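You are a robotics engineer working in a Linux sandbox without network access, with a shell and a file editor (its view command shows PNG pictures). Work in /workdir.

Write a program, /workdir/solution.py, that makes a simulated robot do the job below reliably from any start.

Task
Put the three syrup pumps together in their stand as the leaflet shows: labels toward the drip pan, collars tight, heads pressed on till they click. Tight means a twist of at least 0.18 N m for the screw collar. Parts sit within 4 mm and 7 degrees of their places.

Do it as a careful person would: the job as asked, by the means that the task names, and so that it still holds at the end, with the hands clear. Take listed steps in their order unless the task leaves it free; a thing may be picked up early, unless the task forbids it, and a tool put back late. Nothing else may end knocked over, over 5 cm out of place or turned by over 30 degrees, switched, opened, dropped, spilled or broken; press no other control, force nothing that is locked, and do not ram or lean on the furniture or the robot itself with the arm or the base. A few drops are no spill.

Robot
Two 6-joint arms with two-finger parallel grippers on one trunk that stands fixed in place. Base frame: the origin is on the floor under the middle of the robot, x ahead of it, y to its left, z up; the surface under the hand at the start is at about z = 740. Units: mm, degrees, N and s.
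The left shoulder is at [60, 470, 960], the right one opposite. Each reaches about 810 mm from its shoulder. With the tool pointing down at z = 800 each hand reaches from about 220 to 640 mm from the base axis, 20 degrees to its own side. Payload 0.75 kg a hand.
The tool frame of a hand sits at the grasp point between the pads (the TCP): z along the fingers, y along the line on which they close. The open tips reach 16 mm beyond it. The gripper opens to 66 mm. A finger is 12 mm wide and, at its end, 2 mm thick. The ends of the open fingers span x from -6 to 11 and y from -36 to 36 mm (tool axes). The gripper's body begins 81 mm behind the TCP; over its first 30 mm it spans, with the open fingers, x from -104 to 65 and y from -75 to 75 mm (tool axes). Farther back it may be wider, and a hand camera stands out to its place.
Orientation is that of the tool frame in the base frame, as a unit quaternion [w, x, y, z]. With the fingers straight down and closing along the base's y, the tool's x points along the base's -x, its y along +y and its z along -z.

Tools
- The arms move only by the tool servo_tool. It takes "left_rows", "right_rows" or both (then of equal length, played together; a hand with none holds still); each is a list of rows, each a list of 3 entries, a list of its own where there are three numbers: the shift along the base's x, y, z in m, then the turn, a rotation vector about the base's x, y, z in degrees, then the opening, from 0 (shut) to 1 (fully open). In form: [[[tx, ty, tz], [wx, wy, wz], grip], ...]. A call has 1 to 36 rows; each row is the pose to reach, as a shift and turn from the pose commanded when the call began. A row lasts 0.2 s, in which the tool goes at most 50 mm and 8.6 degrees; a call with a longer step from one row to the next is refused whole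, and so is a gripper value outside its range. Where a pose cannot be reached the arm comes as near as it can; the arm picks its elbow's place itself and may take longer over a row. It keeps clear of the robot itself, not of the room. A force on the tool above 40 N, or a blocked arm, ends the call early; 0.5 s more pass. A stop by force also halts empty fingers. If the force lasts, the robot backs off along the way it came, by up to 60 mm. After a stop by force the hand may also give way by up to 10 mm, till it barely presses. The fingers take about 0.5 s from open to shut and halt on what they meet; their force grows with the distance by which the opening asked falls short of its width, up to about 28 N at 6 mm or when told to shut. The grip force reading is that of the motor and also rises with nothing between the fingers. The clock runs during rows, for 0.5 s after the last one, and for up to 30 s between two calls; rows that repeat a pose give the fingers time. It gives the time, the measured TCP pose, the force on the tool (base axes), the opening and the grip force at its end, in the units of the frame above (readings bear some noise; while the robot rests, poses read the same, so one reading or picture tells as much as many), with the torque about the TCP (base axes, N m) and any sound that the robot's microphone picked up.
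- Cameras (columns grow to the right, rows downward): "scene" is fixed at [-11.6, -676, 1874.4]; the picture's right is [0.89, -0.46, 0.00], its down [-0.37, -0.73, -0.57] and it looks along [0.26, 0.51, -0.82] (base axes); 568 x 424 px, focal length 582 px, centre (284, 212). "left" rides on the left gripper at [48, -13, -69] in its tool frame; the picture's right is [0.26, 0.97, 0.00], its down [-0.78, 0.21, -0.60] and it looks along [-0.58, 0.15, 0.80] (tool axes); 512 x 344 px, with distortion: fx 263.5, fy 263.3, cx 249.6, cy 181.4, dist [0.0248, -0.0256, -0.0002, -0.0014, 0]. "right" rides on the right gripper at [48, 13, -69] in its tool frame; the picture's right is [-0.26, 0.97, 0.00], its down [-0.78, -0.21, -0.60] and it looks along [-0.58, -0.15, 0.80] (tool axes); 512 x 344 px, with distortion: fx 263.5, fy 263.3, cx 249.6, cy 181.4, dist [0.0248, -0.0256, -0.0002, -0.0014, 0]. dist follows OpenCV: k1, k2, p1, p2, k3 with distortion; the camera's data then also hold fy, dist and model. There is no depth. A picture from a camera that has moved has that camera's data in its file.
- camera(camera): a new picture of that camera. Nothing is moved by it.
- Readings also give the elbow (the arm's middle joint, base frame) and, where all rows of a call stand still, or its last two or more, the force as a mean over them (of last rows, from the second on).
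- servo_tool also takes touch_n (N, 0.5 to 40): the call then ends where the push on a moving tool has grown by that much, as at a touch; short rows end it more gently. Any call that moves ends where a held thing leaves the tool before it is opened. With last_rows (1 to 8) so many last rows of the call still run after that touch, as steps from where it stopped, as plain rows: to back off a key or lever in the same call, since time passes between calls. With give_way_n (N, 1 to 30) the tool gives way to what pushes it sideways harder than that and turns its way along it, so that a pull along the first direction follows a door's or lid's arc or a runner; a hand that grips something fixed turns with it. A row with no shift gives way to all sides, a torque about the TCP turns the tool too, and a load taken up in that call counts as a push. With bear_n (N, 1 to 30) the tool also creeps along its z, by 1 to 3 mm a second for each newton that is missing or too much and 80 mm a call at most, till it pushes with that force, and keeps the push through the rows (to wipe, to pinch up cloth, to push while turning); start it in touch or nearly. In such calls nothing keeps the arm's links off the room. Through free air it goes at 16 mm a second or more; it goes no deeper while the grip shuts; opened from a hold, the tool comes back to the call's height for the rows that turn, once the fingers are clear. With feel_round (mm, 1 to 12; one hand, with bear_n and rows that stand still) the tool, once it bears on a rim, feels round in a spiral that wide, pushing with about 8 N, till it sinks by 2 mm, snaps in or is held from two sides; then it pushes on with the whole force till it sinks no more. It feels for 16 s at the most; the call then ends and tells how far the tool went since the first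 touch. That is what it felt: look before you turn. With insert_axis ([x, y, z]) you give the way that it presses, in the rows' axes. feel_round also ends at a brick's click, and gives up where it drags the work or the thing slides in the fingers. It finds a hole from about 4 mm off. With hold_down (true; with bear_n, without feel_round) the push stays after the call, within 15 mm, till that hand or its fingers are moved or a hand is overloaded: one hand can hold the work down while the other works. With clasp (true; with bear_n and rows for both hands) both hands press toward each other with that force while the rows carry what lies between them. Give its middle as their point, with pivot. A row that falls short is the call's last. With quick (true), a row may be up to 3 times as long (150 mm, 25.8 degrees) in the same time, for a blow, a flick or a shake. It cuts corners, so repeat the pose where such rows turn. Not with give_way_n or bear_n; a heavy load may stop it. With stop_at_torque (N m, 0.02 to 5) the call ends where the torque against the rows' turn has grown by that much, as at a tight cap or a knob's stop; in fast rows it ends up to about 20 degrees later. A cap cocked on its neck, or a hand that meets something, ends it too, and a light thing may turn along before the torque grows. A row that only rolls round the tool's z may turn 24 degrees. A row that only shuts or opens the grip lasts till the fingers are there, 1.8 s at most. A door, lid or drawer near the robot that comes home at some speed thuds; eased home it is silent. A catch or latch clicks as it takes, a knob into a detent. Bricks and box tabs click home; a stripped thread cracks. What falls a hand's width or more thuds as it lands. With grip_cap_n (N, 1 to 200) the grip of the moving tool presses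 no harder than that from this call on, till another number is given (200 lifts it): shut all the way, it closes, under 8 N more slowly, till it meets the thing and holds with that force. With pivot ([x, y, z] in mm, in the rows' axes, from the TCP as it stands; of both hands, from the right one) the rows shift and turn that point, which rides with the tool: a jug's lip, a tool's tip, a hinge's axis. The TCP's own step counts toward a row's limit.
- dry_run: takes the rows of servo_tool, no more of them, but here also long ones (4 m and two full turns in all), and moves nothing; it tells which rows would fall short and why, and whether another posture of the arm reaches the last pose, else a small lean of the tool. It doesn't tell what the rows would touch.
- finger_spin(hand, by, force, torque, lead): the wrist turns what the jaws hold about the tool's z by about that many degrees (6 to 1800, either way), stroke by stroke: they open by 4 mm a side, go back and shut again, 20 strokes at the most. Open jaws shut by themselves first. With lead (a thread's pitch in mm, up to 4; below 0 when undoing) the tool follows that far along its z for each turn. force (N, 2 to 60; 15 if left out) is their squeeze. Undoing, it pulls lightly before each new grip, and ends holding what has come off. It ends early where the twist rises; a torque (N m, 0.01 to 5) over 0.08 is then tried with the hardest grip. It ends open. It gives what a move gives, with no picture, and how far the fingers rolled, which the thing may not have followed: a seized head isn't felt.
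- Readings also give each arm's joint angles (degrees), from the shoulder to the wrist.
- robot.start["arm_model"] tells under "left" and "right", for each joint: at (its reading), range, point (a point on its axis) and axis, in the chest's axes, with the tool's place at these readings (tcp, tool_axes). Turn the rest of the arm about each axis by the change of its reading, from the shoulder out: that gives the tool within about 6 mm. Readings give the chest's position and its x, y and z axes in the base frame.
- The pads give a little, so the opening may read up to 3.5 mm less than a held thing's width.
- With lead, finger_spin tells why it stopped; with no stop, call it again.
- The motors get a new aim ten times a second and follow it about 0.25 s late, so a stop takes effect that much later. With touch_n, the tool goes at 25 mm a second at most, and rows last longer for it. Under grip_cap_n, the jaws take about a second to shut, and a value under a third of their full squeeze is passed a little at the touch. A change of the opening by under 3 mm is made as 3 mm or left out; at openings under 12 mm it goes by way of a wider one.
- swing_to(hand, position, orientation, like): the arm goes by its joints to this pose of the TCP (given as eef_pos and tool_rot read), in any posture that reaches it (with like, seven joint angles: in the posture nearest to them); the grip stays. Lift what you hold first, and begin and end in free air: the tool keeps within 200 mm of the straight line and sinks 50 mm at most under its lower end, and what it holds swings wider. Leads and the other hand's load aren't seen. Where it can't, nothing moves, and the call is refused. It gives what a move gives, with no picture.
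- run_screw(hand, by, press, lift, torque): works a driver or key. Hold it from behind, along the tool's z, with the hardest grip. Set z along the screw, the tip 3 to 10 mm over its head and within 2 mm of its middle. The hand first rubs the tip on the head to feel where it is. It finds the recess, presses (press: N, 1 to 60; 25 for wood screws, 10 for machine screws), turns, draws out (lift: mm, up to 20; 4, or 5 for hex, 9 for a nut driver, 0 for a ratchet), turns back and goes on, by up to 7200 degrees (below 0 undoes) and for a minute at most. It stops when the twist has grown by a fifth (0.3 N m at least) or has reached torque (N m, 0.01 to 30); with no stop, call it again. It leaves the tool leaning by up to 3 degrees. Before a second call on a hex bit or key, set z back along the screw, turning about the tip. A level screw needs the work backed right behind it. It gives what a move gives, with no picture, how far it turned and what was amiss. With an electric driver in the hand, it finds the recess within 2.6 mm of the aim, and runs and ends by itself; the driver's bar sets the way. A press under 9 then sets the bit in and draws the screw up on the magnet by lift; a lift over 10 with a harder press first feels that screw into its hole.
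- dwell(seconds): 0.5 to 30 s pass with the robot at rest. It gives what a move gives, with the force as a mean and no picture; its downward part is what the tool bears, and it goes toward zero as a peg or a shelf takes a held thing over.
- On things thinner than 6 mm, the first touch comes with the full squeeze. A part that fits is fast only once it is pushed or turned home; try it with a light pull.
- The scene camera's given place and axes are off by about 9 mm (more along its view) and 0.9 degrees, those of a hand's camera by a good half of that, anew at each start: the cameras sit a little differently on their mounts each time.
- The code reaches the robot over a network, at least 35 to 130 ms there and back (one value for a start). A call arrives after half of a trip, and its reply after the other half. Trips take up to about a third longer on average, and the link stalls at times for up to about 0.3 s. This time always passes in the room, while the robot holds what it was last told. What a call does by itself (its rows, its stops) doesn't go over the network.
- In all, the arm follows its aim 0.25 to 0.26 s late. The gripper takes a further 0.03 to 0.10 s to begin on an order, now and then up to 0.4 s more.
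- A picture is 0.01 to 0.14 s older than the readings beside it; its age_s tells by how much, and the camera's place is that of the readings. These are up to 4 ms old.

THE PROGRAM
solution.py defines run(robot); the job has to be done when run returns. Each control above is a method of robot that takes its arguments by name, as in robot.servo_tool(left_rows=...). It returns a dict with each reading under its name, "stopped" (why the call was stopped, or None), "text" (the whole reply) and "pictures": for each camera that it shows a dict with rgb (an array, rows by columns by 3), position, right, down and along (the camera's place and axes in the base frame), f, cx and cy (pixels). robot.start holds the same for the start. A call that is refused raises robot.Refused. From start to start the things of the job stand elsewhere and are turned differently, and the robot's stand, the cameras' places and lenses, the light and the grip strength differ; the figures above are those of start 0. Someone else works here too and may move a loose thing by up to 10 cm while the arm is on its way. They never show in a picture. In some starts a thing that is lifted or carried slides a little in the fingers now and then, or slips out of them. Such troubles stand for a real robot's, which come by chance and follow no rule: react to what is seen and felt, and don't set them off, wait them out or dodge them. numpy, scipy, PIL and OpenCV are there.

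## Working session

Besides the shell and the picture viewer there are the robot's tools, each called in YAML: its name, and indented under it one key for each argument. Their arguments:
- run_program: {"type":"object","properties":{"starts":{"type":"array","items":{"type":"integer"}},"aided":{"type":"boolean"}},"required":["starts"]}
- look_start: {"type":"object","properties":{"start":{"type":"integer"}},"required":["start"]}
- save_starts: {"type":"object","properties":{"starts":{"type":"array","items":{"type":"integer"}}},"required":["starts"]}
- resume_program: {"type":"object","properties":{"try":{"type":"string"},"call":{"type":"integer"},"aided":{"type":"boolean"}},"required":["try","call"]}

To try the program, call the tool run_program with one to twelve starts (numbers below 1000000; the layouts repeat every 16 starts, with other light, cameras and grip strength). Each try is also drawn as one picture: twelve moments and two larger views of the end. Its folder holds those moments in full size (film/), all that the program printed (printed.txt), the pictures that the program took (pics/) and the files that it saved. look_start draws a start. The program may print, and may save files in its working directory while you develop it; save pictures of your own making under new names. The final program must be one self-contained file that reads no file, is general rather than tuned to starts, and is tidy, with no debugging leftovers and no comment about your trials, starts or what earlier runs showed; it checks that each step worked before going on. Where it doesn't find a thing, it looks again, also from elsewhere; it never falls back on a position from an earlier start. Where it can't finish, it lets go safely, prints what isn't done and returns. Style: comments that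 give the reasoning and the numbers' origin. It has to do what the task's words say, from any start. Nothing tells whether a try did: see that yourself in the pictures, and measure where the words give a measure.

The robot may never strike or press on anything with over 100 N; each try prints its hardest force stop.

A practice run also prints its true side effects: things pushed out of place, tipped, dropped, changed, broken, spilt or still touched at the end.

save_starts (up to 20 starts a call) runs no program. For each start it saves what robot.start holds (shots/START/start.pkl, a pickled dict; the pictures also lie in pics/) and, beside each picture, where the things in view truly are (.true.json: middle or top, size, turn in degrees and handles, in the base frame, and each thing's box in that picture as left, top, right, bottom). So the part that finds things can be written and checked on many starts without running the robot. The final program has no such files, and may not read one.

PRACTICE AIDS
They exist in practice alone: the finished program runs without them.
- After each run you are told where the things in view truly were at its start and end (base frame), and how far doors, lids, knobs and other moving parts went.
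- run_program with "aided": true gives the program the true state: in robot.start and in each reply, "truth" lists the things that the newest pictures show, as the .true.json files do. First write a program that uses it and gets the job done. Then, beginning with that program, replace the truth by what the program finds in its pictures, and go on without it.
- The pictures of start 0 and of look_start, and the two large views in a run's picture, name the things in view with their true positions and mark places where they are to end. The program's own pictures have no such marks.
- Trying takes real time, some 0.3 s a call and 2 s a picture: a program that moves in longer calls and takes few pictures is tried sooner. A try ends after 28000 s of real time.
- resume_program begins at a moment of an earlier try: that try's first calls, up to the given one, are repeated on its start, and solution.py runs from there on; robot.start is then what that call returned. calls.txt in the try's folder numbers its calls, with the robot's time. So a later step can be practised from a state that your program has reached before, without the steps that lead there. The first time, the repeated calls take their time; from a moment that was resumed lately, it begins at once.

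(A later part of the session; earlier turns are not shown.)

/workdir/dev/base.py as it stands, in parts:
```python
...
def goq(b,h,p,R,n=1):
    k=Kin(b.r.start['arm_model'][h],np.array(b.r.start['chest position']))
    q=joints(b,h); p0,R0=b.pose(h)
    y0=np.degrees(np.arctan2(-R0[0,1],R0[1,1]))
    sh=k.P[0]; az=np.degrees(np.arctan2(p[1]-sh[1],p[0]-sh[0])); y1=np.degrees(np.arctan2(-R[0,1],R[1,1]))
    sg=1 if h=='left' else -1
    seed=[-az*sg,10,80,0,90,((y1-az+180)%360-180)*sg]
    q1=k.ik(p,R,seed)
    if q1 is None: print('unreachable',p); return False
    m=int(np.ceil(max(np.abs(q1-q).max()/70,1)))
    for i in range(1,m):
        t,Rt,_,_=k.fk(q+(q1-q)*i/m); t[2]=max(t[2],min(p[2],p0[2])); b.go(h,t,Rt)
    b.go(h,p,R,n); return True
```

View /workdir/dev/v1.png

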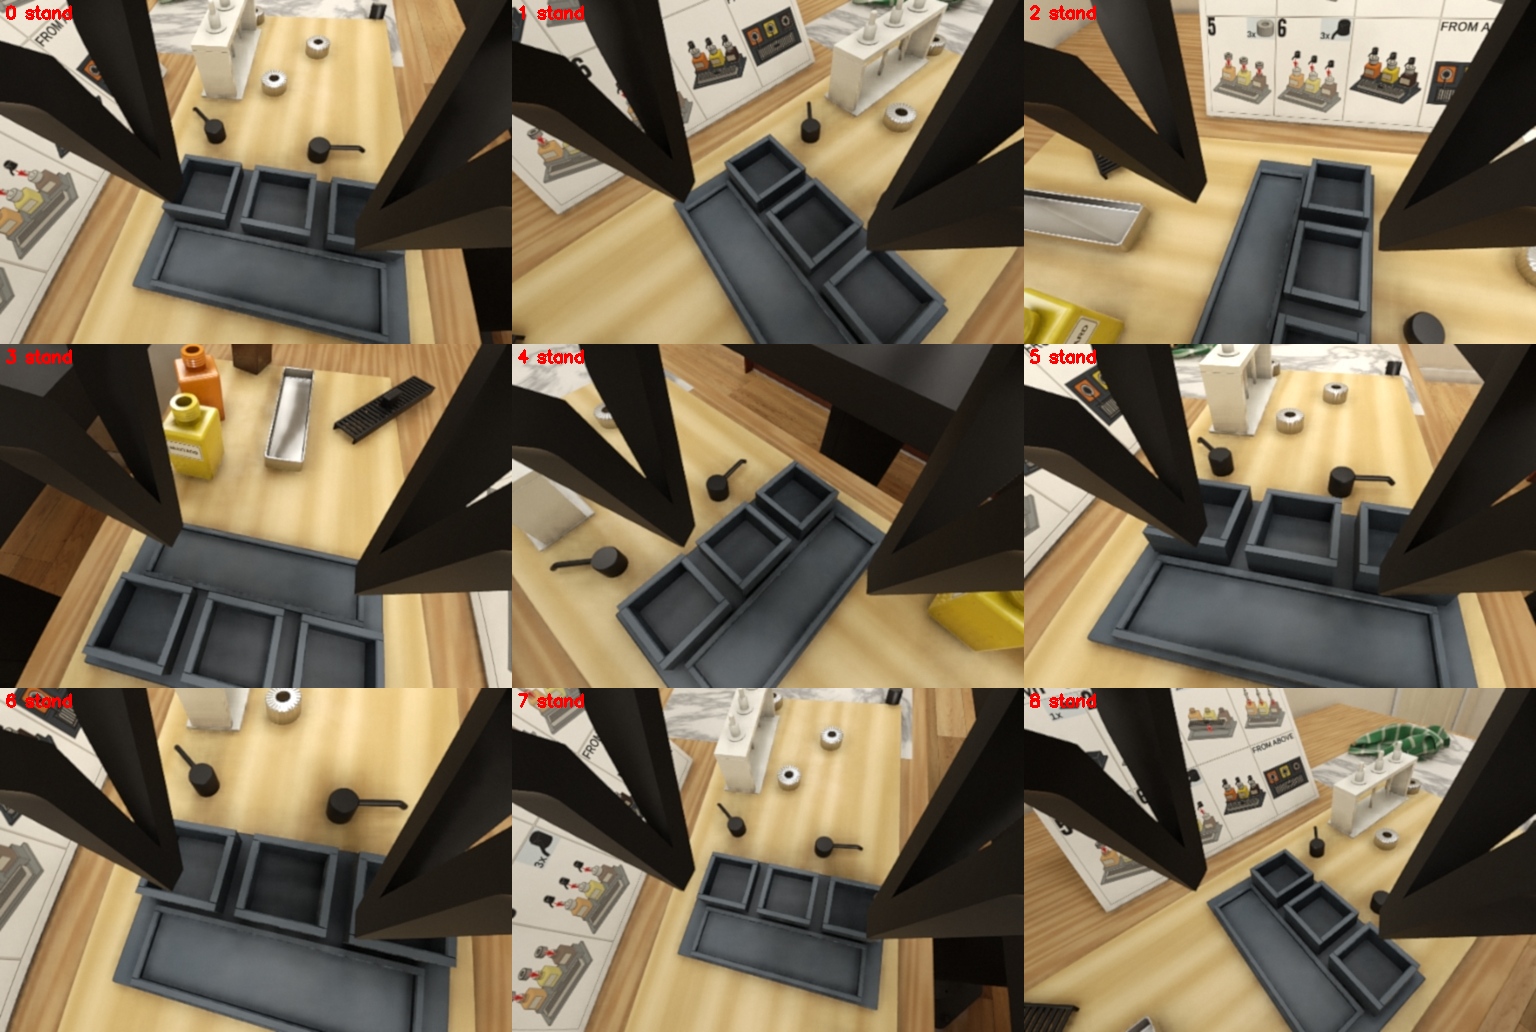

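View /workdir/dev/v2.png

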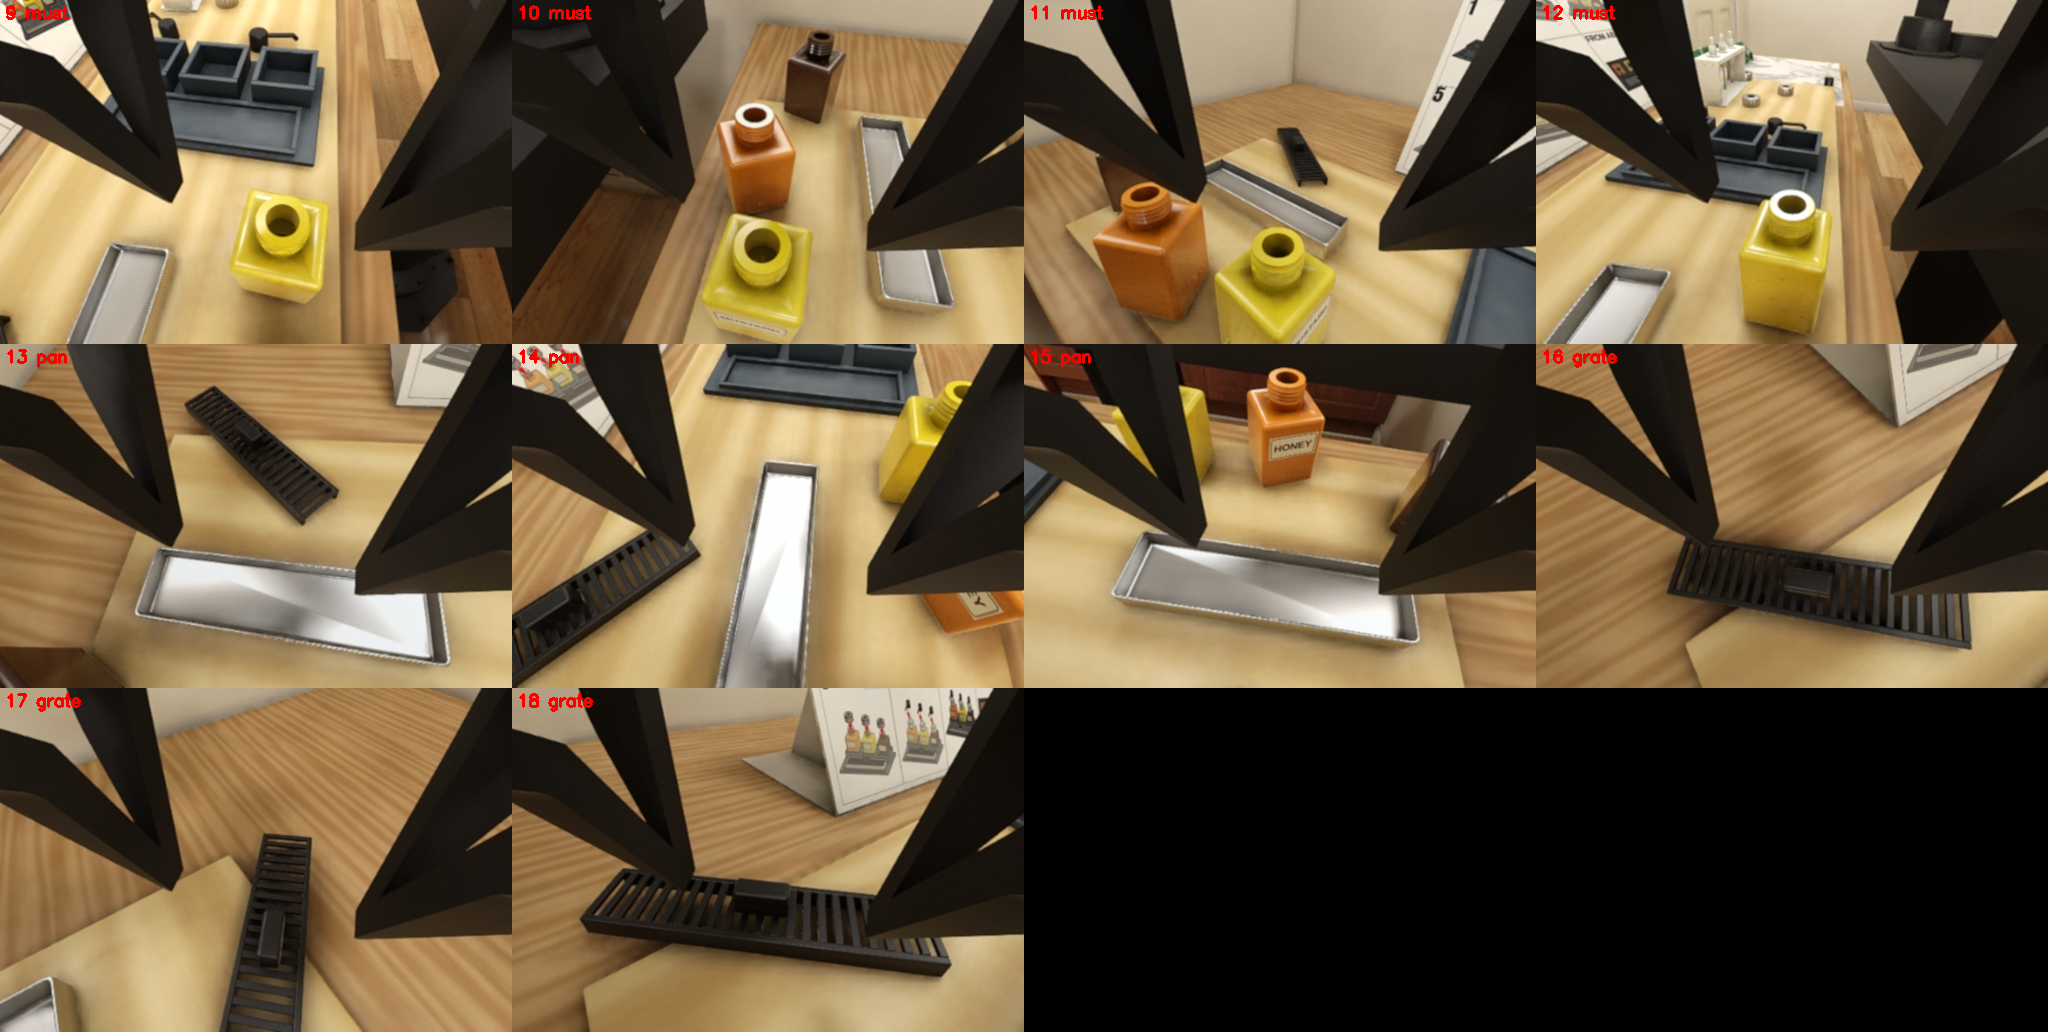

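View /workdir/dev/v.png

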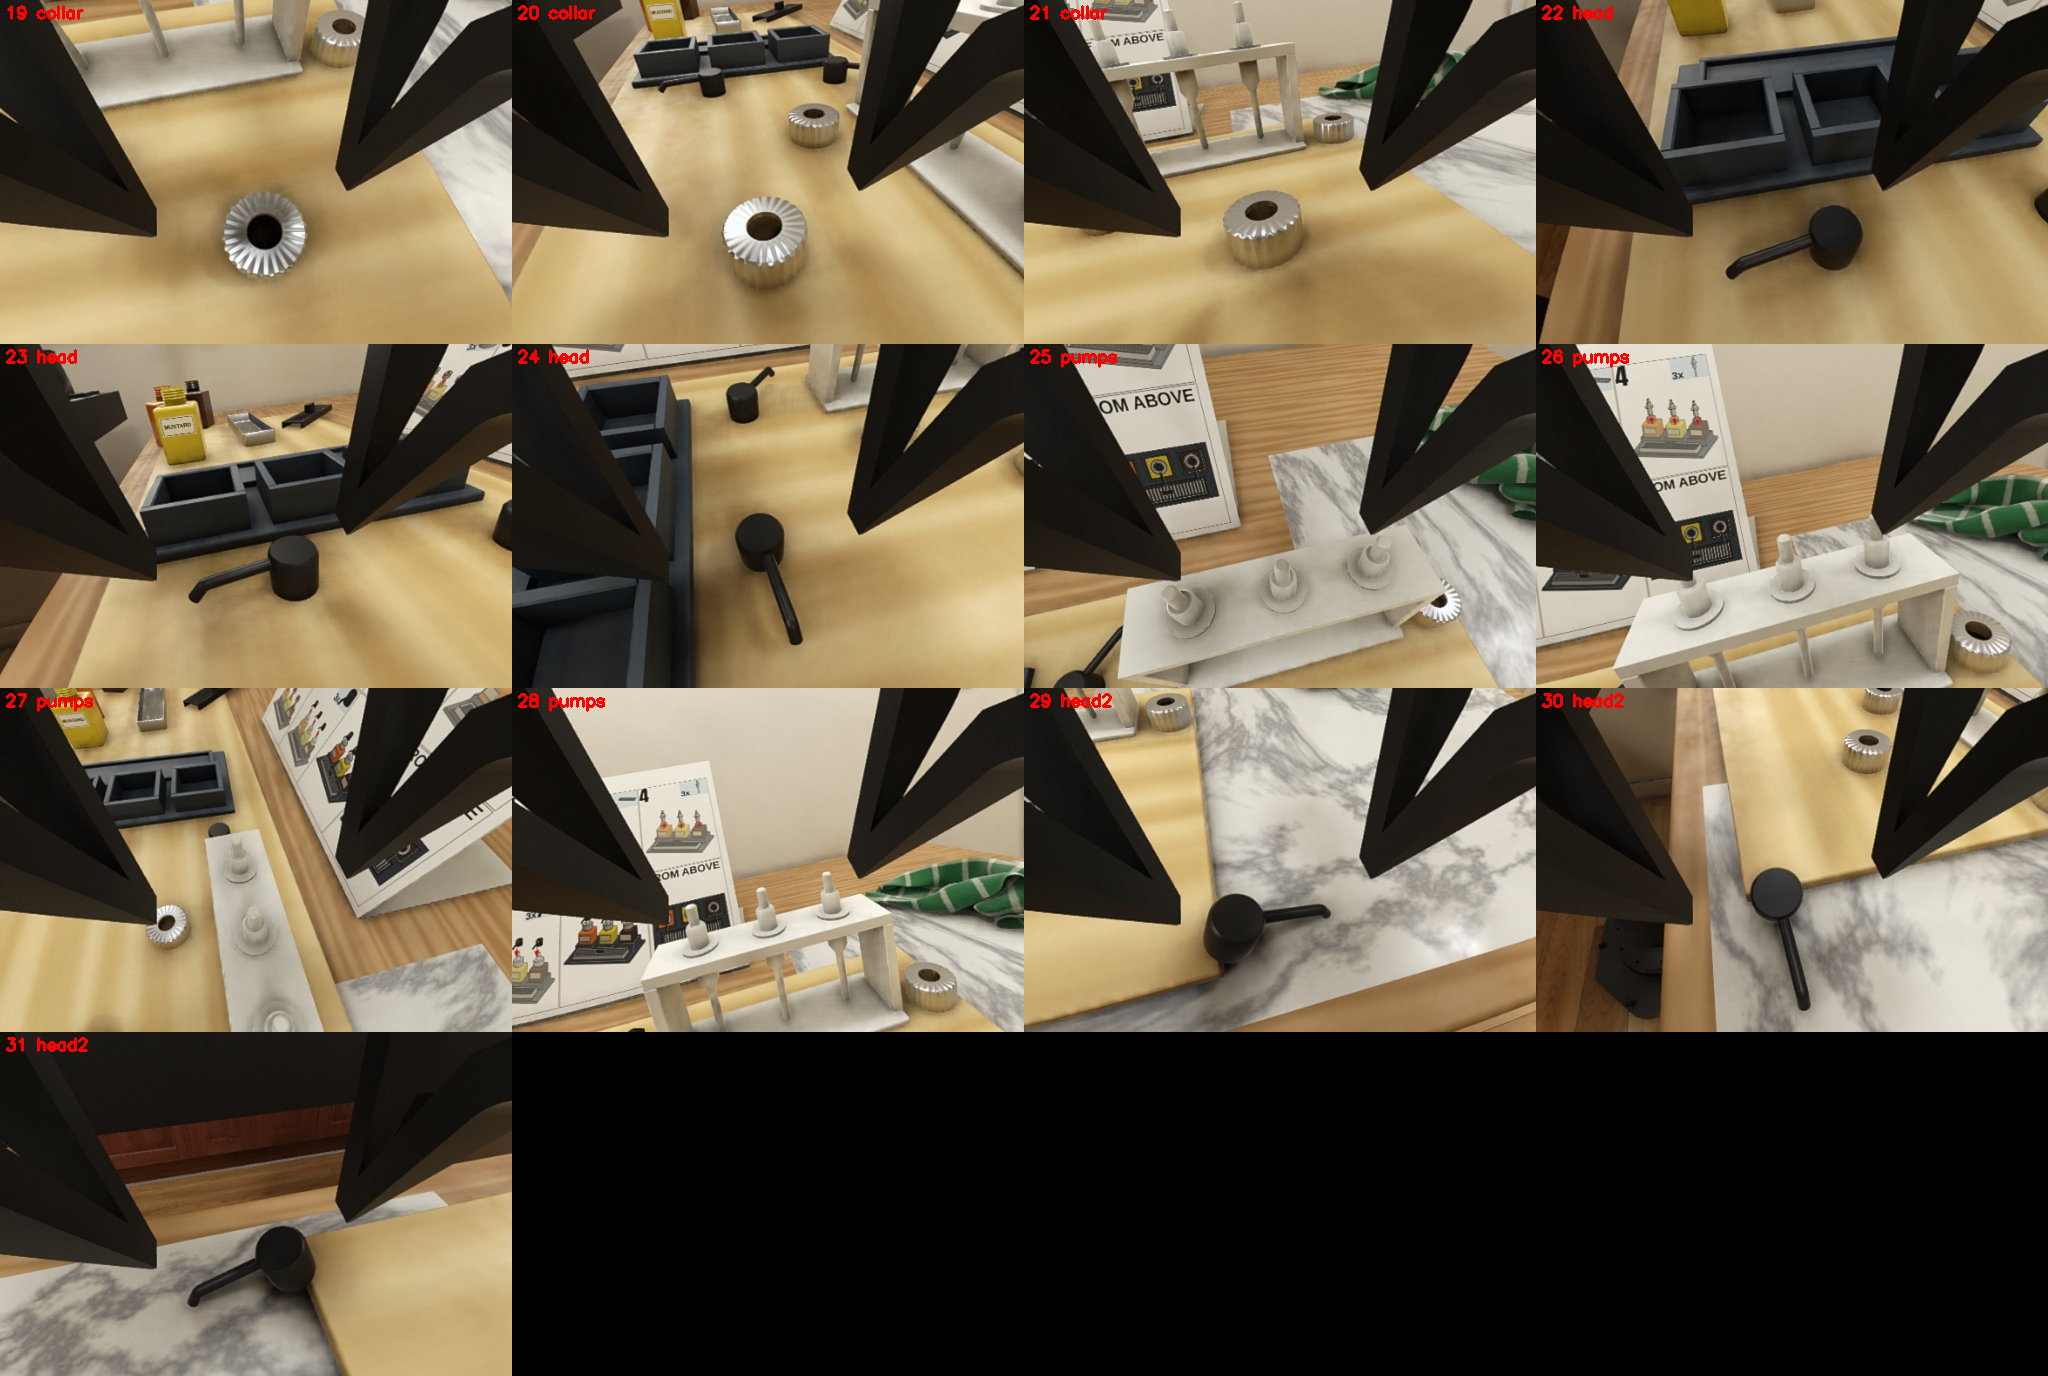

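```bash
cd /workdir; cat > dev/eng.py <<'E'
import numpy as np, cv2, pickle
from scipy.spatial.transform import Rotation as Rot
np.set_printoptions(precision=2, suppress=True, linewidth=170)
def rot(v): return cv2.Rodrigues(np.radians(np.asarray(v,float)))[0]
def rvec(R): return np.degrees(Rot.from_matrix(R[:3,:3]).as_rotvec())
def frame(p=(0,0,0),R=np.eye(3)):
    T=np.eye(4); T[:3,:3]=R; T[:3,3]=p; return T
def inv(T): return frame(-T[:3,:3].T@T[:3,3],T[:3,:3].T)
def app(T,P): return P@T[:3,:3].T+T[:3,3]
def nudge(T,d): return frame(T[:3,3]+d[:3],rot(d[3:])@T[:3,:3])
def gap(A,B): return np.r_[A[:3,3]-B[:3,3],rvec(A[:3,:3]@B[:3,:3].T)]
def unit(v): return v/np.maximum(np.linalg.norm(v,axis=-1,keepdims=True),1e-9)
class Shape:
    def __init__(s): s.segs=[]; s.rings=[]; s.rods=[]; s.boxes=[]; s.cyls=[]
    def rect(s,x0,x1,y0,y1,z,cut=0):
        s.segs+=[((x0+cut,y,z),(x1-cut,y,z)) for y in(y0,y1)]+[((x,y0+cut,z),(x,y1-cut,z)) for x in(x0,x1)]
    def posts(s,x0,x1,y0,y1,z0,z1):
        s.segs+=[((x,y,z0),(x,y,z1)) for x in(x0,x1) for y in(y0,y1)]
    def box(s,x0,x1,y0,y1,z0,z1,edges=True):
        s.boxes.append(((x0,y0,z0),(x1,y1,z1)))
        if edges: s.rect(x0,x1,y0,y1,z0); s.rect(x0,x1,y0,y1,z1); s.posts(x0,x1,y0,y1,z0,z1)
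    def walls(s,cx,cy,a,b,w,z0,z1):
        for g in (-1,1):
            s.box(*sorted((cx+g*a,cx+g*(a+w))),cy-b-w,cy+b+w,z0,z1,False)
            s.box(cx-a-w,cx+a+w,*sorted((cy+g*b,cy+g*(b+w))),z0,z1,False)
    def cyl(s,r,z0,z1,rings=(0,1)):
        s.cyls.append((r,z0,z1)); s.rods.append(((0,0,z0),(0,0,z1),r))
        s.rings+=[(r,(z0,z1)[i]) for i in rings]
    def hides(s,eye,P,slack=0.8):
        D=P-eye; L=np.linalg.norm(D,axis=1); D=D/L[:,None]; D[np.abs(D)<1e-9]=1e-9
        hid=np.zeros(len(P),bool)
        if s.boxes:
            B=np.array(s.boxes,float); a=(B[:,0,None]+.15-eye)/D; b=(B[:,1,None]-.15-eye)/D
            t0=np.minimum(a,b).max(2); t1=np.maximum(a,b).min(2)
            hid|=((t0<t1)&(t0<L-slack)&(t1>0)).any(0)
        for r,z0,z1 in s.cyls:
            A=(D[:,:2]**2).sum(1); B=D[:,:2]@eye[:2]; C=eye[:2]@eye[:2]-(r-.25)**2
            q=B*B-A*C; w=np.sqrt(np.maximum(q,0)); a=(z0+.15-eye[2])/D[:,2]; b=(z1-.15-eye[2])/D[:,2]
            t0=np.maximum((-B-w)/A,np.minimum(a,b)); t1=np.minimum((-B+w)/A,np.maximum(a,b))
            hid|=(q>0)&(t0<t1)&(t0<L-slack)&(t1>0)
        return hid
    def points(s,eye,counts=None,step=3.):
        P=[];T=[];N=[]
        segs=[np.array(g,float) for g in s.segs]
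        for a,b,r in s.rods:
            a=np.array(a,float); b=np.array(b,float); u=unit(b-a); e=eye-a; e=e-u*(e@u); d=np.linalg.norm(e); e/=d
            c=min(r/d,1); side=np.cross(u,e)*np.sqrt(1-c*c)
            segs+=[np.array([a,b])+r*(c*e+g*side) for g in(-1,1)]
        for i,(a,b) in enumerate(segs):
            n=counts[i] if counts else max(2,int(np.linalg.norm(b-a)/step)); N.append(n)
            P.append(a+(b-a)*((np.arange(n)+.5)/n)[:,None]); T.append(np.tile(unit(b-a),(n,1)))
        for i,(r,z) in enumerate(s.rings):
            n=counts[len(segs)+i] if counts else max(16,int(2*np.pi*r/step)); N.append(n)
            a=np.arange(n)*2*np.pi/n
            P.append(np.c_[r*np.cos(a),r*np.sin(a),np.full(n,z)]); T.append(np.c_[-np.sin(a),np.cos(a),np.zeros(n)])
        return np.vstack(P),np.vstack(T),N
class View:
    def __init__(s,pic):
        s.K=np.array([[pic['f'],0,pic['cx']],[0,pic.get('fy',pic['f']),pic['cy']],[0,0,1]])
        im=pic['rgb']
        if 'dist' in pic: im=cv2.undistort(im,s.K,np.array(pic['dist']))
        s.rgb=im; s.f=cv2.GaussianBlur(im.astype(np.float32),(0,0),.6)
        s.T=frame(pic['position'],Rot.from_matrix(np.array([pic['right'],pic['down'],pic['along']]).T).as_matrix())
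        s.T0=s.T.copy()
        s.free=np.zeros(im.shape[:2],np.uint8); s.free[5:-5,5:-5]=1
    def px(s,P,T=None):
        C=app(inv(s.T if T is None else T),P); z=np.maximum(C[:,2:],5)
        return C[:,:2]/z*np.diag(s.K)[:2]+s.K[:2,2]
    def ok(s,U):
        h,w=s.free.shape; I=np.clip(np.round(U),0,[w-1,h-1]).astype(int)
        return s.free[I[:,1],I[:,0]]>0
    def profile(s,U,n,L):
        k=np.arange(-L-1,L+1.1,.5); t=n[:,::-1]*[1,-1]; acc=0
        for o in(-1.5,0,1.5):
            X=(U[:,None]+n[:,None]*k[None,:,None]+o*t[:,None]).astype(np.float32)
            acc=acc+cv2.remap(s.f,X[...,0],X[...,1],cv2.INTER_LINEAR,borderMode=cv2.BORDER_REPLICATE)/3
        return k,acc
    def edges(s,U,n,L,sig):
        k,a=s.profile(U,n,L); g=np.linalg.norm(a[:,3:]-a[:,:-3],axis=2)/1.5; lum=(a[:,3:]+a[:,:-3]).mean(2)/2; k=(k[3:]+k[:-3])/2
        c=g[:,1:-1]; pk=(c>=g[:,:-2])&(c>g[:,2:]); off=k[1:-1]+.25*(g[:,2:]-g[:,:-2])/np.maximum(2*c-g[:,2:]-g[:,:-2],1e-6)
        st=c/(lum[:,1:-1]+40); st=st**2/(st**2+.04**2)
        sc=pk*st/(1+(off/sig)**2); j=sc.argmax(1); i=np.arange(len(U))
        return np.clip(off[i,j],-L,L),st[i,j]*pk[i,j]
def sample(v,shape,T,others=(),step=3.):
    eye=app(inv(T),v.T[:3,3]); P,D,N=shape.points(eye,step=step)
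    W=app(T,P); U=v.px(W); m=v.ok(U)&(app(inv(v.T),W)[:,2]>20)&~shape.hides(eye,P)
    for sh,To in others: m&=~sh.hides(app(inv(To),v.T[:3,3]),app(inv(To),W))
    t=unit(v.px(app(T,P+D*.5))-U); n=t[:,::-1]*[1,-1]
    return P,U,n,m,N
def draw(v,items,sc=3,crop=None):
    im=cv2.resize(v.rgb[:,:,::-1],None,fx=sc,fy=sc,interpolation=cv2.INTER_CUBIC)
    for k,(sh,T) in enumerate(items):
        P,U,n,m,N=sample(v,sh,T,items[:k]+items[k+1:],step=2.)
        for u in U[m]: cv2.circle(im,tuple(int(x) for x in (u+.5)*sc),1,(0,0,255),-1)
    return im
E
cat > dev/t1.py <<'E'
import sys; sys.path.insert(0,'dev')
from eng import *
L=pickle.load(open('runs/004_start0/log.pkl','rb'))['log']
print(L[0].keys()); print(L[0]['truth'][0])
def stand(q):
    s=Shape(); s.box(-120,120,-70,70,0,q['t'])
    for x in(-q['pitch'],0,q['pitch']):
        a,w,cy=q['a'],q['w'],q['cy']
        s.walls(x,cy,a,a,w,q['t'],34); s.rect(x-a,x+a,cy-a,cy+a,34); s.rect(x-a-w,x+a+w,cy-a-w,cy+a+w,34)
    a,b,w,cy=q['fa'],q['fb'],q['fw'],q['fy']
    s.walls(0,cy,a,b,w,q['t'],q['fz']); s.rect(-a,a,cy-b,cy+b,q['fz']); s.rect(-a-w,a+w,cy-b-w,cy+b+w,q['fz'])
    return s
q=dict(t=6,pitch=76,a=26.5,w=6,cy=31,fa=97,fb=26,fw=5,fy=-33,fz=12)
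ims=[]
for i in (3,5,6,7):
    v=View(L[i]['pictures'][L[i]['cam']]); ims.append(draw(v,[(stand(q),frame([418,73,750],rot([0,0,177])))],2)[::-1,::-1])
cv2.imwrite('dev/v.png',np.vstack([np.hstack(ims[:2]),np.hstack(ims[2:])]))
E
python3 dev/t1.py
```

```text
dict_keys(['stopped', 'text', 'time_s', 'left_eef_pos', 'left_tool_rot', 'left_force', 'left_moment', 'left_gripper_width', 'left_finger_force', 'left_joint angles', 'left_elbow', 'right_eef_pos', 'right_tool_rot', 'right_force', 'right_moment', 'right_gripper_width', 'right_finger_force', 'right_joint angles', 'right_elbow', 'chest position', 'chest axes', 'truth', "right joints allow a turn about the tool's z of", "left joints allow a turn about the tool's z of", 'taken', 'pictures', 'tag', 'cam'])
{'name': 'pump stand', 'centre': [418.0, 73.0, 767.0], 'size': [240.0, 140.0, 34.0], 'yaw': 177.0, 'tilt': 0, 'foot_top_z': [750.0, 784.0]}
```

View /workdir/dev/v.png

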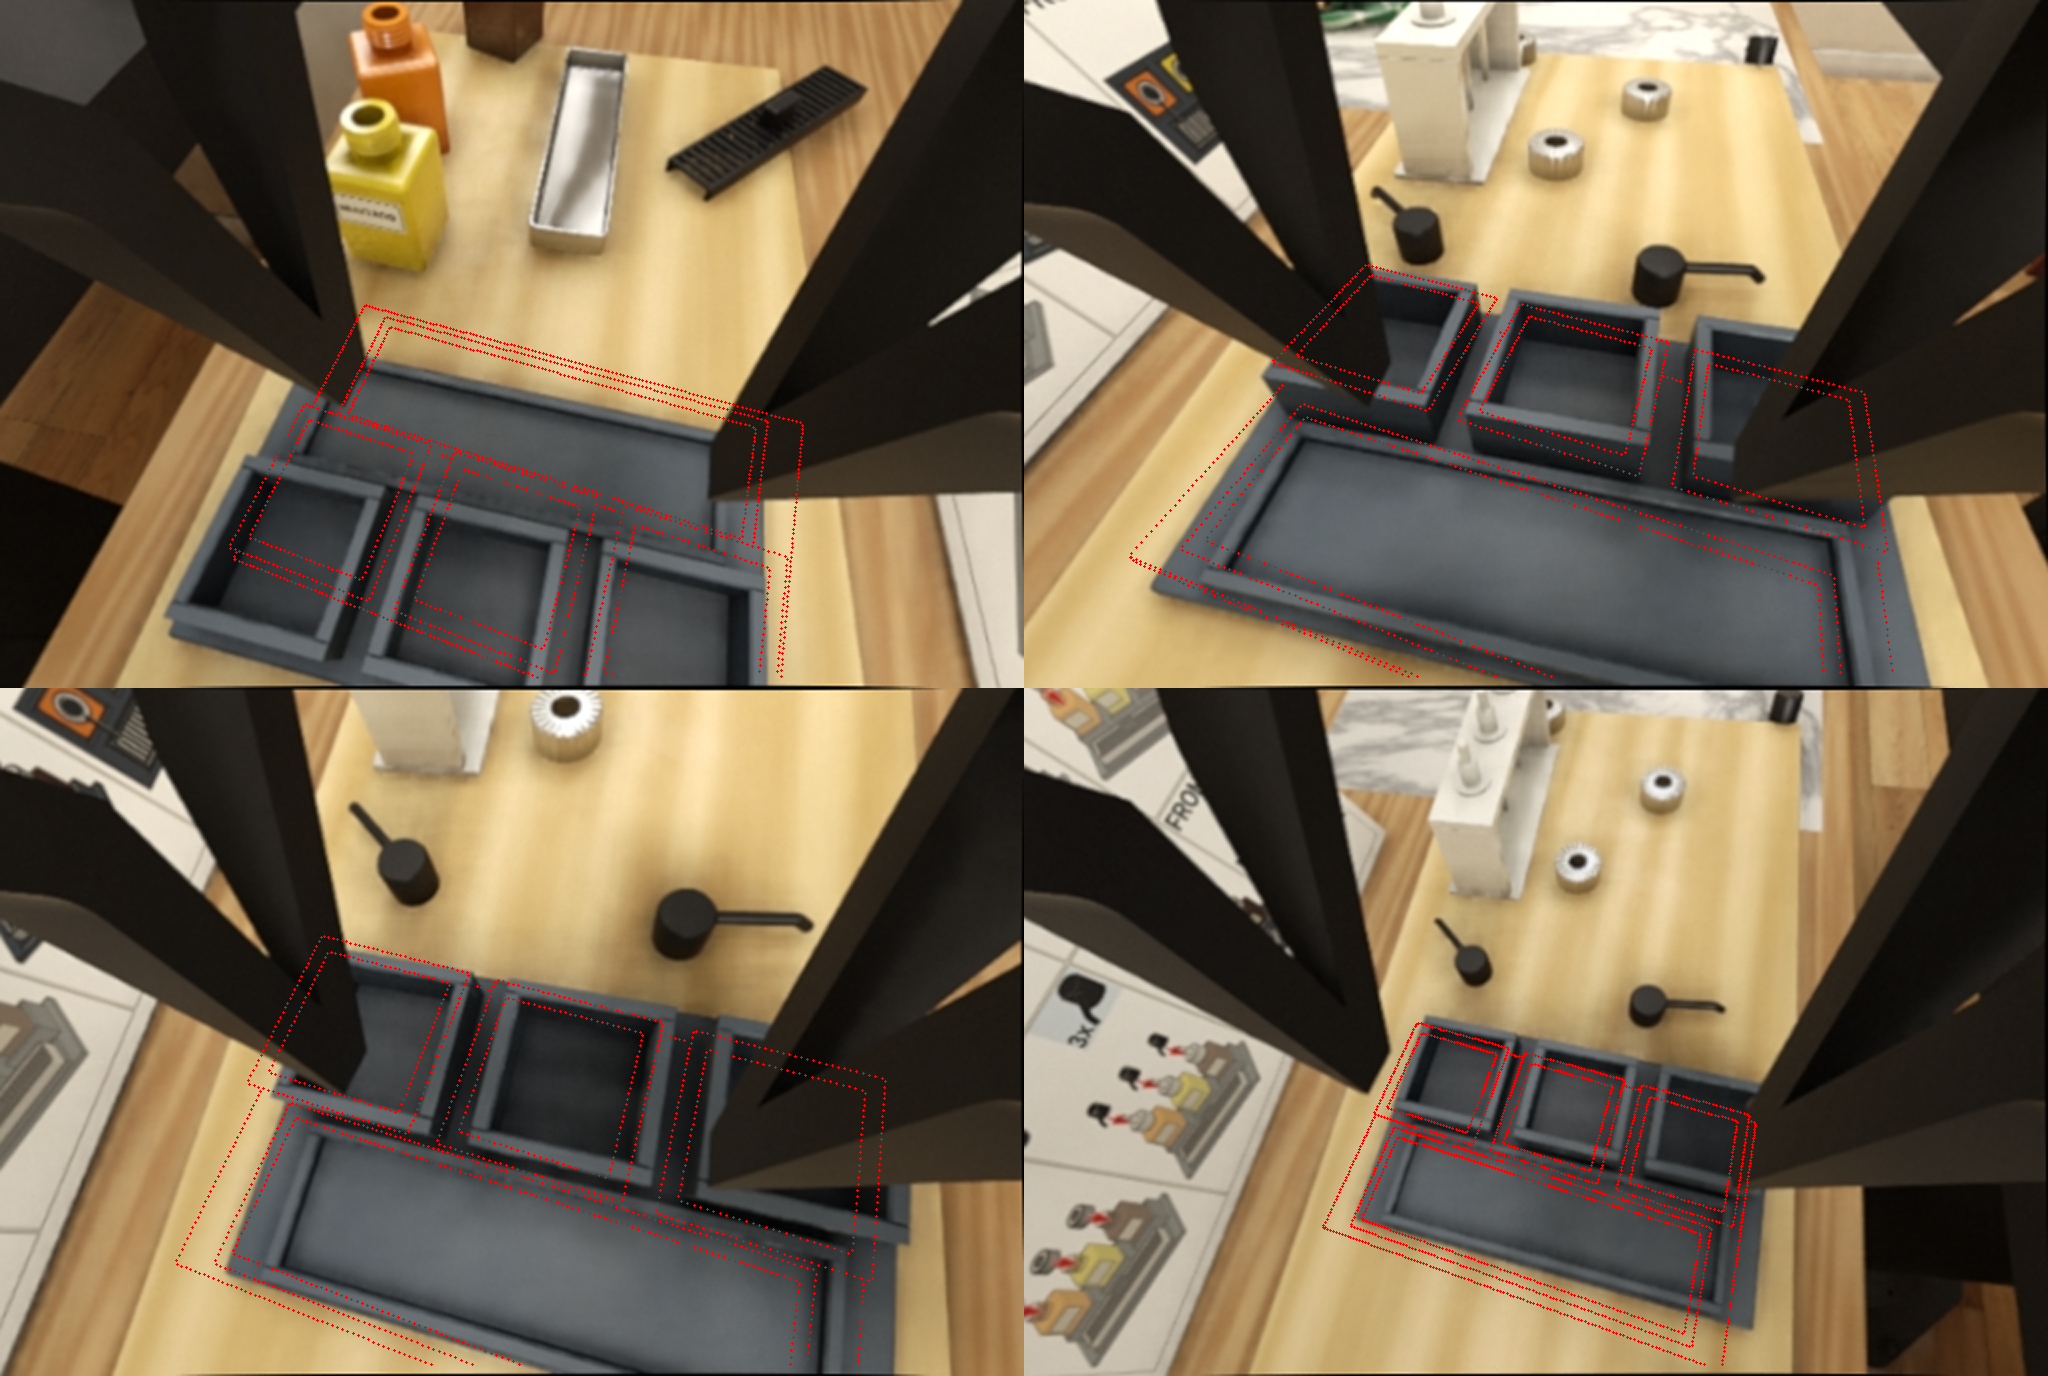

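```bash
cd /workdir; cat > dev/zoom.py <<'E'
import sys; sys.path.insert(0,'dev')
from eng import *
# zoom.py run  idx,x,y,halfsize,gamma ...   (coordinates in the 180-degree-rotated picture)
L=pickle.load(open(sys.argv[1]+'/log.pkl','rb'))['log']; ims=[]
for a in sys.argv[2:]:
    i,x,y,h,g=a.split(','); i,x,y,h=int(i),int(x),int(y),int(h)
    im=L[i]['pictures'][L[i]['cam']]['rgb'][::-1,::-1,::-1]; im=cv2.copyMakeBorder(im,200,200,200,200,cv2.BORDER_CONSTANT)
    c=im[y+200-h:y+200+h,x+200-h:x+200+h]
    c=(255*(c/255.)**float(g)).astype(np.uint8)
    ims.append(cv2.resize(c,(500,500),interpolation=cv2.INTER_CUBIC))
cols=min(3,len(ims))
while len(ims)%cols: ims.append(np.zeros_like(ims[0]))
cv2.imwrite('dev/v.png',np.vstack([np.hstack(ims[i:i+cols]) for i in range(0,len(ims),cols)]))
E
python3 dev/zoom.py runs/004_start0 22,200,125,80,0.5 5,140,250,80,0.6 28,265,265,75,2 26,250,235,50,2 15,262,85,65,1 18,250,225,70,0.5
```

```text
(no output)
```

View /workdir/dev/v.png

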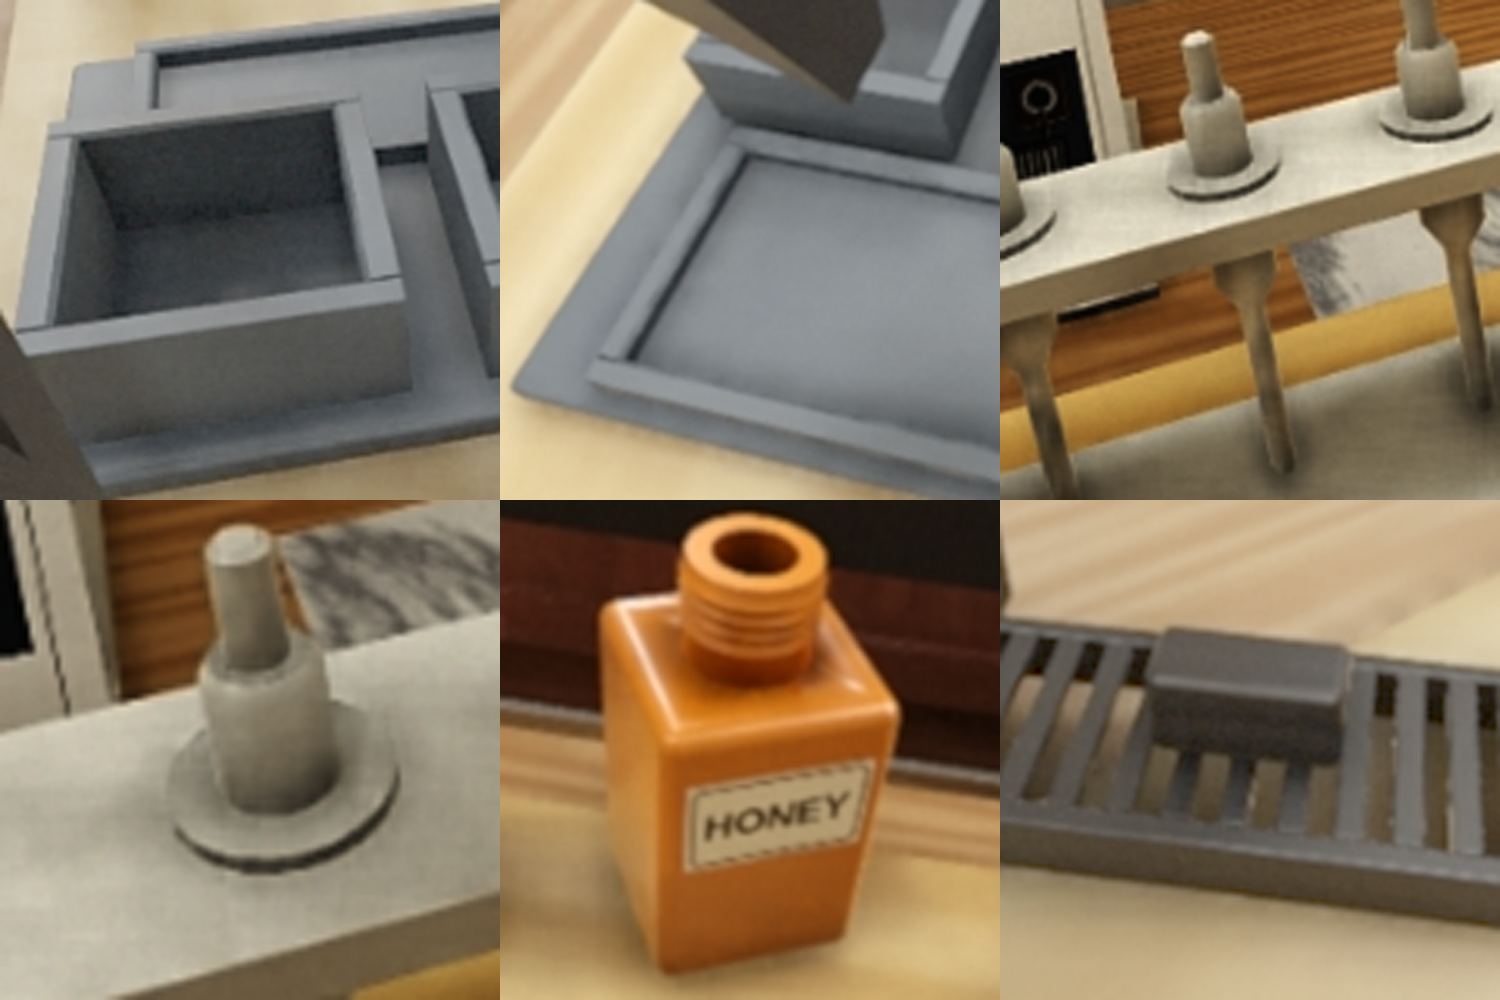

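```bash
cd /workdir; cat > dev/t2.py <<'E'
import sys; sys.path.insert(0,'dev')
from eng import *
L=pickle.load(open('runs/004_start0/log.pkl','rb'))['log']
Q=dict(stand=dict(t=6,pitch=76,a=26.5,w=6,cy=31,fa=97,fb=26,fw=5,fy=-33,fz=12),
 bottle=dict(a=24.5,h=70,r=14,ri=8.5,rn=13,l0=36,l1=58,lw=21),
 pan=dict(a=95,b=24,h=20),grate=dict(h=14,ha=15,hb=5,z0=3),collar=dict(r=18,ri=7.5,h=18),head=dict(r=12.5,h=22,sz=17,sr=3,sl=46),
 pump=dict(rs=3.5,zb=94,rb=6.5,zf=78,rf=13,rl=6,zl=60,rt=2.5),rack=dict(a=80,b=20,t=6,w=6,ba=82,bb=26,bt=4),board=dict())
def make(kind,q):
    s=Shape()
    if kind=='stand':
        s.box(-120,120,-70,70,0,q['t'])
        for x in(-q['pitch'],0,q['pitch']):
            a,w,cy=q['a'],q['w'],q['cy']
            s.walls(x,cy,a,a,w,q['t'],34); s.rect(x-a,x+a,cy-a,cy+a,34); s.rect(x-a-w,x+a+w,cy-a-w,cy+a+w,34)
            s.posts(x-a-w,x+a+w,cy-a-w,cy+a+w,q['t'],34)
        a,b,w,cy=q['fa'],q['fb'],q['fw'],q['fy']
        s.walls(0,cy,a,b,w,q['t'],q['fz']); s.rect(-a,a,cy-b,cy+b,q['fz']); s.rect(-a-w,a+w,cy-b-w,cy+b+w,q['fz'])
    if kind=='bottle':
        a=q['a']; s.box(-a,a,-a,a,0,q['h']); s.cyl(q['r'],q['h']+6,90,(1,)); s.rings.append((q['ri'],90)); s.cyl(q['rn'],q['h'],q['h']+6,())
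        w=q['lw']; s.segs+=[((-w,-25,z),(w,-25,z)) for z in(q['l0'],q['l1'])]+[((x,-25,q['l0']),(x,-25,q['l1'])) for x in(-w,w)]
    if kind=='pan':
        a,b,h=q['a'],q['b'],q['h']; s.walls(0,0,a-1,b-1,1,0,h); s.box(-a,a,-b,b,0,1,False); s.rect(-a,a,-b,b,h,4); s.rect(-a,a,-b,b,0,4)
    if kind=='grate':
        s.box(-90,90,-20,20,0,q['h'],False); s.rect(-90,90,-20,20,q['h']); s.posts(-90,90,-20,20,0,q['h']); s.segs+=[((-90,y,0),(90,y,0)) for y in(-20,20)]
        s.box(-q['ha'],q['ha'],-q['hb'],q['hb'],q['h'],28)
    if kind=='collar':
        s.cyl(q['r'],0,q['h']); s.rings.append((q['ri'],q['h']))
    if kind=='head':
        s.cyl(q['r'],0,q['h']); s.rods.append(((0,-14,q['sz']),(0,-q['sl'],q['sz']),q['sr']))
    if kind=='pump':
        s.cyl(q['rs'],q['zb'],108,(1,)); s.cyl(q['rb'],q['zf'],q['zb']-1,(0,)); s.cyl(q['rf'],76,q['zf']); s.cyl(q['rl'],q['zl'],76,()); s.cyl(q['rt'],0,q['zl']-8,())
    if kind=='rack':
        a,b=q['a'],q['b']; s.box(-a,a,-b,b,84-q['t'],84); s.box(-q['ba'],q['ba'],-q['bb'],q['bb'],0,q['bt'])
        s.box(-a,-a+q['w'],-b,b,q['bt'],84-q['t']); s.box(a-q['w'],a,-b,b,q['bt'],84-q['t'])
    if kind=='board': s.box(-400,400,-150,150,0,10)
    return s
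def P(x,y,z,a): return frame([x,y,z],rot([0,0,a]))
O=[['stand',P(418,73,750,177)],['bottle',P(303,328,750,117)],['bottle',P(324,237,750,-4)],['bottle',P(347,461,750,-112)],['pan',P(427,339,750,-90)],['grate',P(561,383,750,-132)],
 ['collar',P(449,-142,750,0)],['collar',P(509,-312,750,0)],['collar',P(393,-231,750,0)],['head',P(361,-35,750,-84)],['head',P(524,-58,750,49)],
 ['pump',P(520,-146,758,0)],['pump',P(520,-196,758,0)],['pump',P(520,-246,758,0)],['rack',P(520,-196,750,-90)],['board',P(429,69,740,-90)]]
for o in O:
    if o[0]=='head': o[1][:3,3]+=o[1][:3,:3]@[0,0,0]
V=[View(l['pictures'][l['cam']]) for l in L]
for c in('left','right'):
    g=np.percentile([v.rgb.max(2) for v,l in zip(V,L) if l['cam']==c],80,axis=0)
    m=cv2.dilate((g<85).astype(np.uint8),np.ones((9,9)))
    for v,l in zip(V,L):
        if l['cam']==c: v.free[m>0]=0
def coarse(v,items):
    S=[sample(v,sh,T,items[:k]+items[k+1:],step=5.) for k,(sh,T) in enumerate(items)]
    W=np.vstack([app(T,s[0][s[3]]) for s,(sh,T) in zip(S,items)]); n=np.vstack([s[2][s[3]] for s in S])
    gx=cv2.Sobel(v.f,cv2.CV_32F,1,0)/8; gy=cv2.Sobel(v.f,cv2.CV_32F,0,1)/8; lum=v.f.mean(2)+40; M=[]
    for a in np.arange(12)*np.pi/12:
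        al=np.linalg.norm(gx*np.cos(a)+gy*np.sin(a),axis=2)/lum; ac=np.linalg.norm(-gx*np.sin(a)+gy*np.cos(a),axis=2)/lum
        r=np.maximum(al-1.5*ac,0); r=r*r/(r*r+.04**2)*v.free; M.append(cv2.GaussianBlur(r.astype(np.float32),(0,0),1.5))
    M=np.array(M); b=np.round(np.arctan2(n[:,1],n[:,0])/np.pi*12).astype(int)%12; res=[]
    g=np.arange(-44,45,2); dx,dy=np.meshgrid(g,g)
    for roll in np.arange(-6,6.1,1.5):
      for dz in(-10,0,10):
        T=nudge(v.T0,np.r_[v.T0[:3,2]*dz,v.T0[:3,2]*roll]); U=np.round(v.px(W,T)).astype(int)
        sc=M[b[:,None],np.clip(U[:,1,None]+dy.ravel(),0,343),np.clip(U[:,0,None]+dx.ravel(),0,511)].mean(0)
        j=sc.argmax(); res.append((sc[j],roll,dz,dx.ravel()[j],dy.ravel()[j],T))
    s,roll,dz,x,y,T=max(res,key=lambda r:r[0])
    return nudge(T,np.r_[0,0,0,T[:3,:3]@np.degrees([y/290,-x/290,0])])
def refine(v,items,sched=(8,5,4,3,2,1.5,1,1)):
    for sig in sched:
        S=[sample(v,sh,T,items[:k]+items[k+1:]) for k,(sh,T) in enumerate(items)]
        W=np.vstack([app(T,s[0][s[3]]) for s,(sh,T) in zip(S,items)]); n=np.vstack([s[2][s[3]] for s in S]); U=v.px(W)
        r,w=v.edges(U,n,int(2*sig+2),sig)
        J=np.array([((v.px(W,nudge(v.T,e*.01))-U)*n).sum(1)/.01 for e in np.eye(6)]).T
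        d=np.zeros(6)
        for it in range(4):
            ww=w/(1+((r-J@d)/(sig*.6))**2); pr=np.diag(1/np.array([10,10,10,4,4,4.])**2)*sig**2*5
            d=np.linalg.solve(J.T@(J*ww[:,None])+pr,J.T@(ww*r)-pr@gap(v.T,v.T0))
        v.T=nudge(v.T,d)
    return (w*(np.abs(r)<1)).mean()
if __name__=='__main__':
    items=[(make(k,Q[k]),T) for k,T in O]
    for i,v in enumerate(V):
        v.T=coarse(v,items); s=refine(v,items); print(i,round(s,2),gap(v.T,v.T0))
    pickle.dump([v.T for v in V],open('dev/camT.pkl','wb'))
    ims=[draw(V[i],items,2)[::-1,::-1] for i in (3,9,20,26)]
    cv2.imwrite('dev/v.png',np.vstack([np.hstack(ims[:2]),np.hstack(ims[2:])]))
E
time python3 dev/t2.py
```

```text
0 0.49 [ 9.08 -7.43  4.49  4.76 -1.79 -5.11]
1 0.46 [ 7.58 -4.78  0.46  4.36 -2.15 -4.62]
2 0.63 [ 2.56 -0.39 -3.08  4.93 -2.89 -4.98]
3 0.55 [-8.23 -2.1  -4.85  4.75 -3.29 -5.09]
4 0.45 [ 2.21 -8.97  1.44  4.17 -1.63 -4.36]
5 0.44 [ 7.01 -7.45  3.11  4.57 -2.04 -6.11]
6 0.42 [ 5.12 -8.52  4.04  4.34 -1.55 -3.96]
7 0.5 [  7.27 -10.69   3.41   4.57  -1.15  -3.13]
8 0.55 [10.   -2.44  3.7   4.95 -2.48 -5.02]
9 0.58 [10.1  -3.39  4.55  4.   -1.38 -6.87]
10 0.44 [-5.14 -2.75  1.01  4.29 -2.17 -6.35]
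11 0.54 [ 2.52  2.73  1.24  4.85 -2.72 -6.38]
12 0.65 [ 7.07 -1.55  2.7   3.57 -1.1  -7.64]
13 0.6 [ 1.88  2.06  3.16  4.13 -0.43 -6.35]
14 0.57 [ 5.93 -3.36  5.27  3.51 -0.51 -6.36]
15 0.59 [ -2.47 -12.13   2.99   4.91  -0.17  -7.02]
16 0.76 [ 4.62  2.2   8.32  2.55 -0.69 -5.16]
17 0.73 [-0.91  8.52  4.62  2.5   0.23 -6.24]
18 0.47 [ 1.19 -3.93  3.67  4.35 -0.31 -6.34]
19 0.58 [-0.49 -5.58 -3.    1.84 -0.23  0.68]
20 0.64 [ 3.73 -0.28 -3.81  1.1  -1.5   0.14]
21 0.64 [-2.15 -6.68 -2.12  0.75  0.65  0.69]
22 0.49 [ 5.48 -6.78  4.52  0.66 -0.3   1.26]
23 0.69 [ 3.51 -1.91 -1.78  1.2  -1.23 -0.25]
24 0.5 [ 3.52 -4.75 -4.64  1.49  0.33  0.44]
25 0.42 [  2.22  -3.21 -11.28   0.73  -0.72   0.77]
26 0.34 [ 9.15 -4.68 -5.63  0.44  1.39  0.17]
27 0.56 [ 2.19 -3.04 -4.89  2.31 -0.88  1.18]
28 0.49 [ 1.89 -4.73 -0.55  0.09  1.62  0.18]
29 0.54 [-3.32  0.52 -2.63 -0.9  -0.71 -0.03]
30 0.75 [ 0.26  1.28  0.88 -0.15 -1.1   0.28]
31 0.69 [-0.24  2.72  0.27  1.56 -0.26  0.39]
real	0m24.505s
user	0m23.641s
sys	0m1.096s
```

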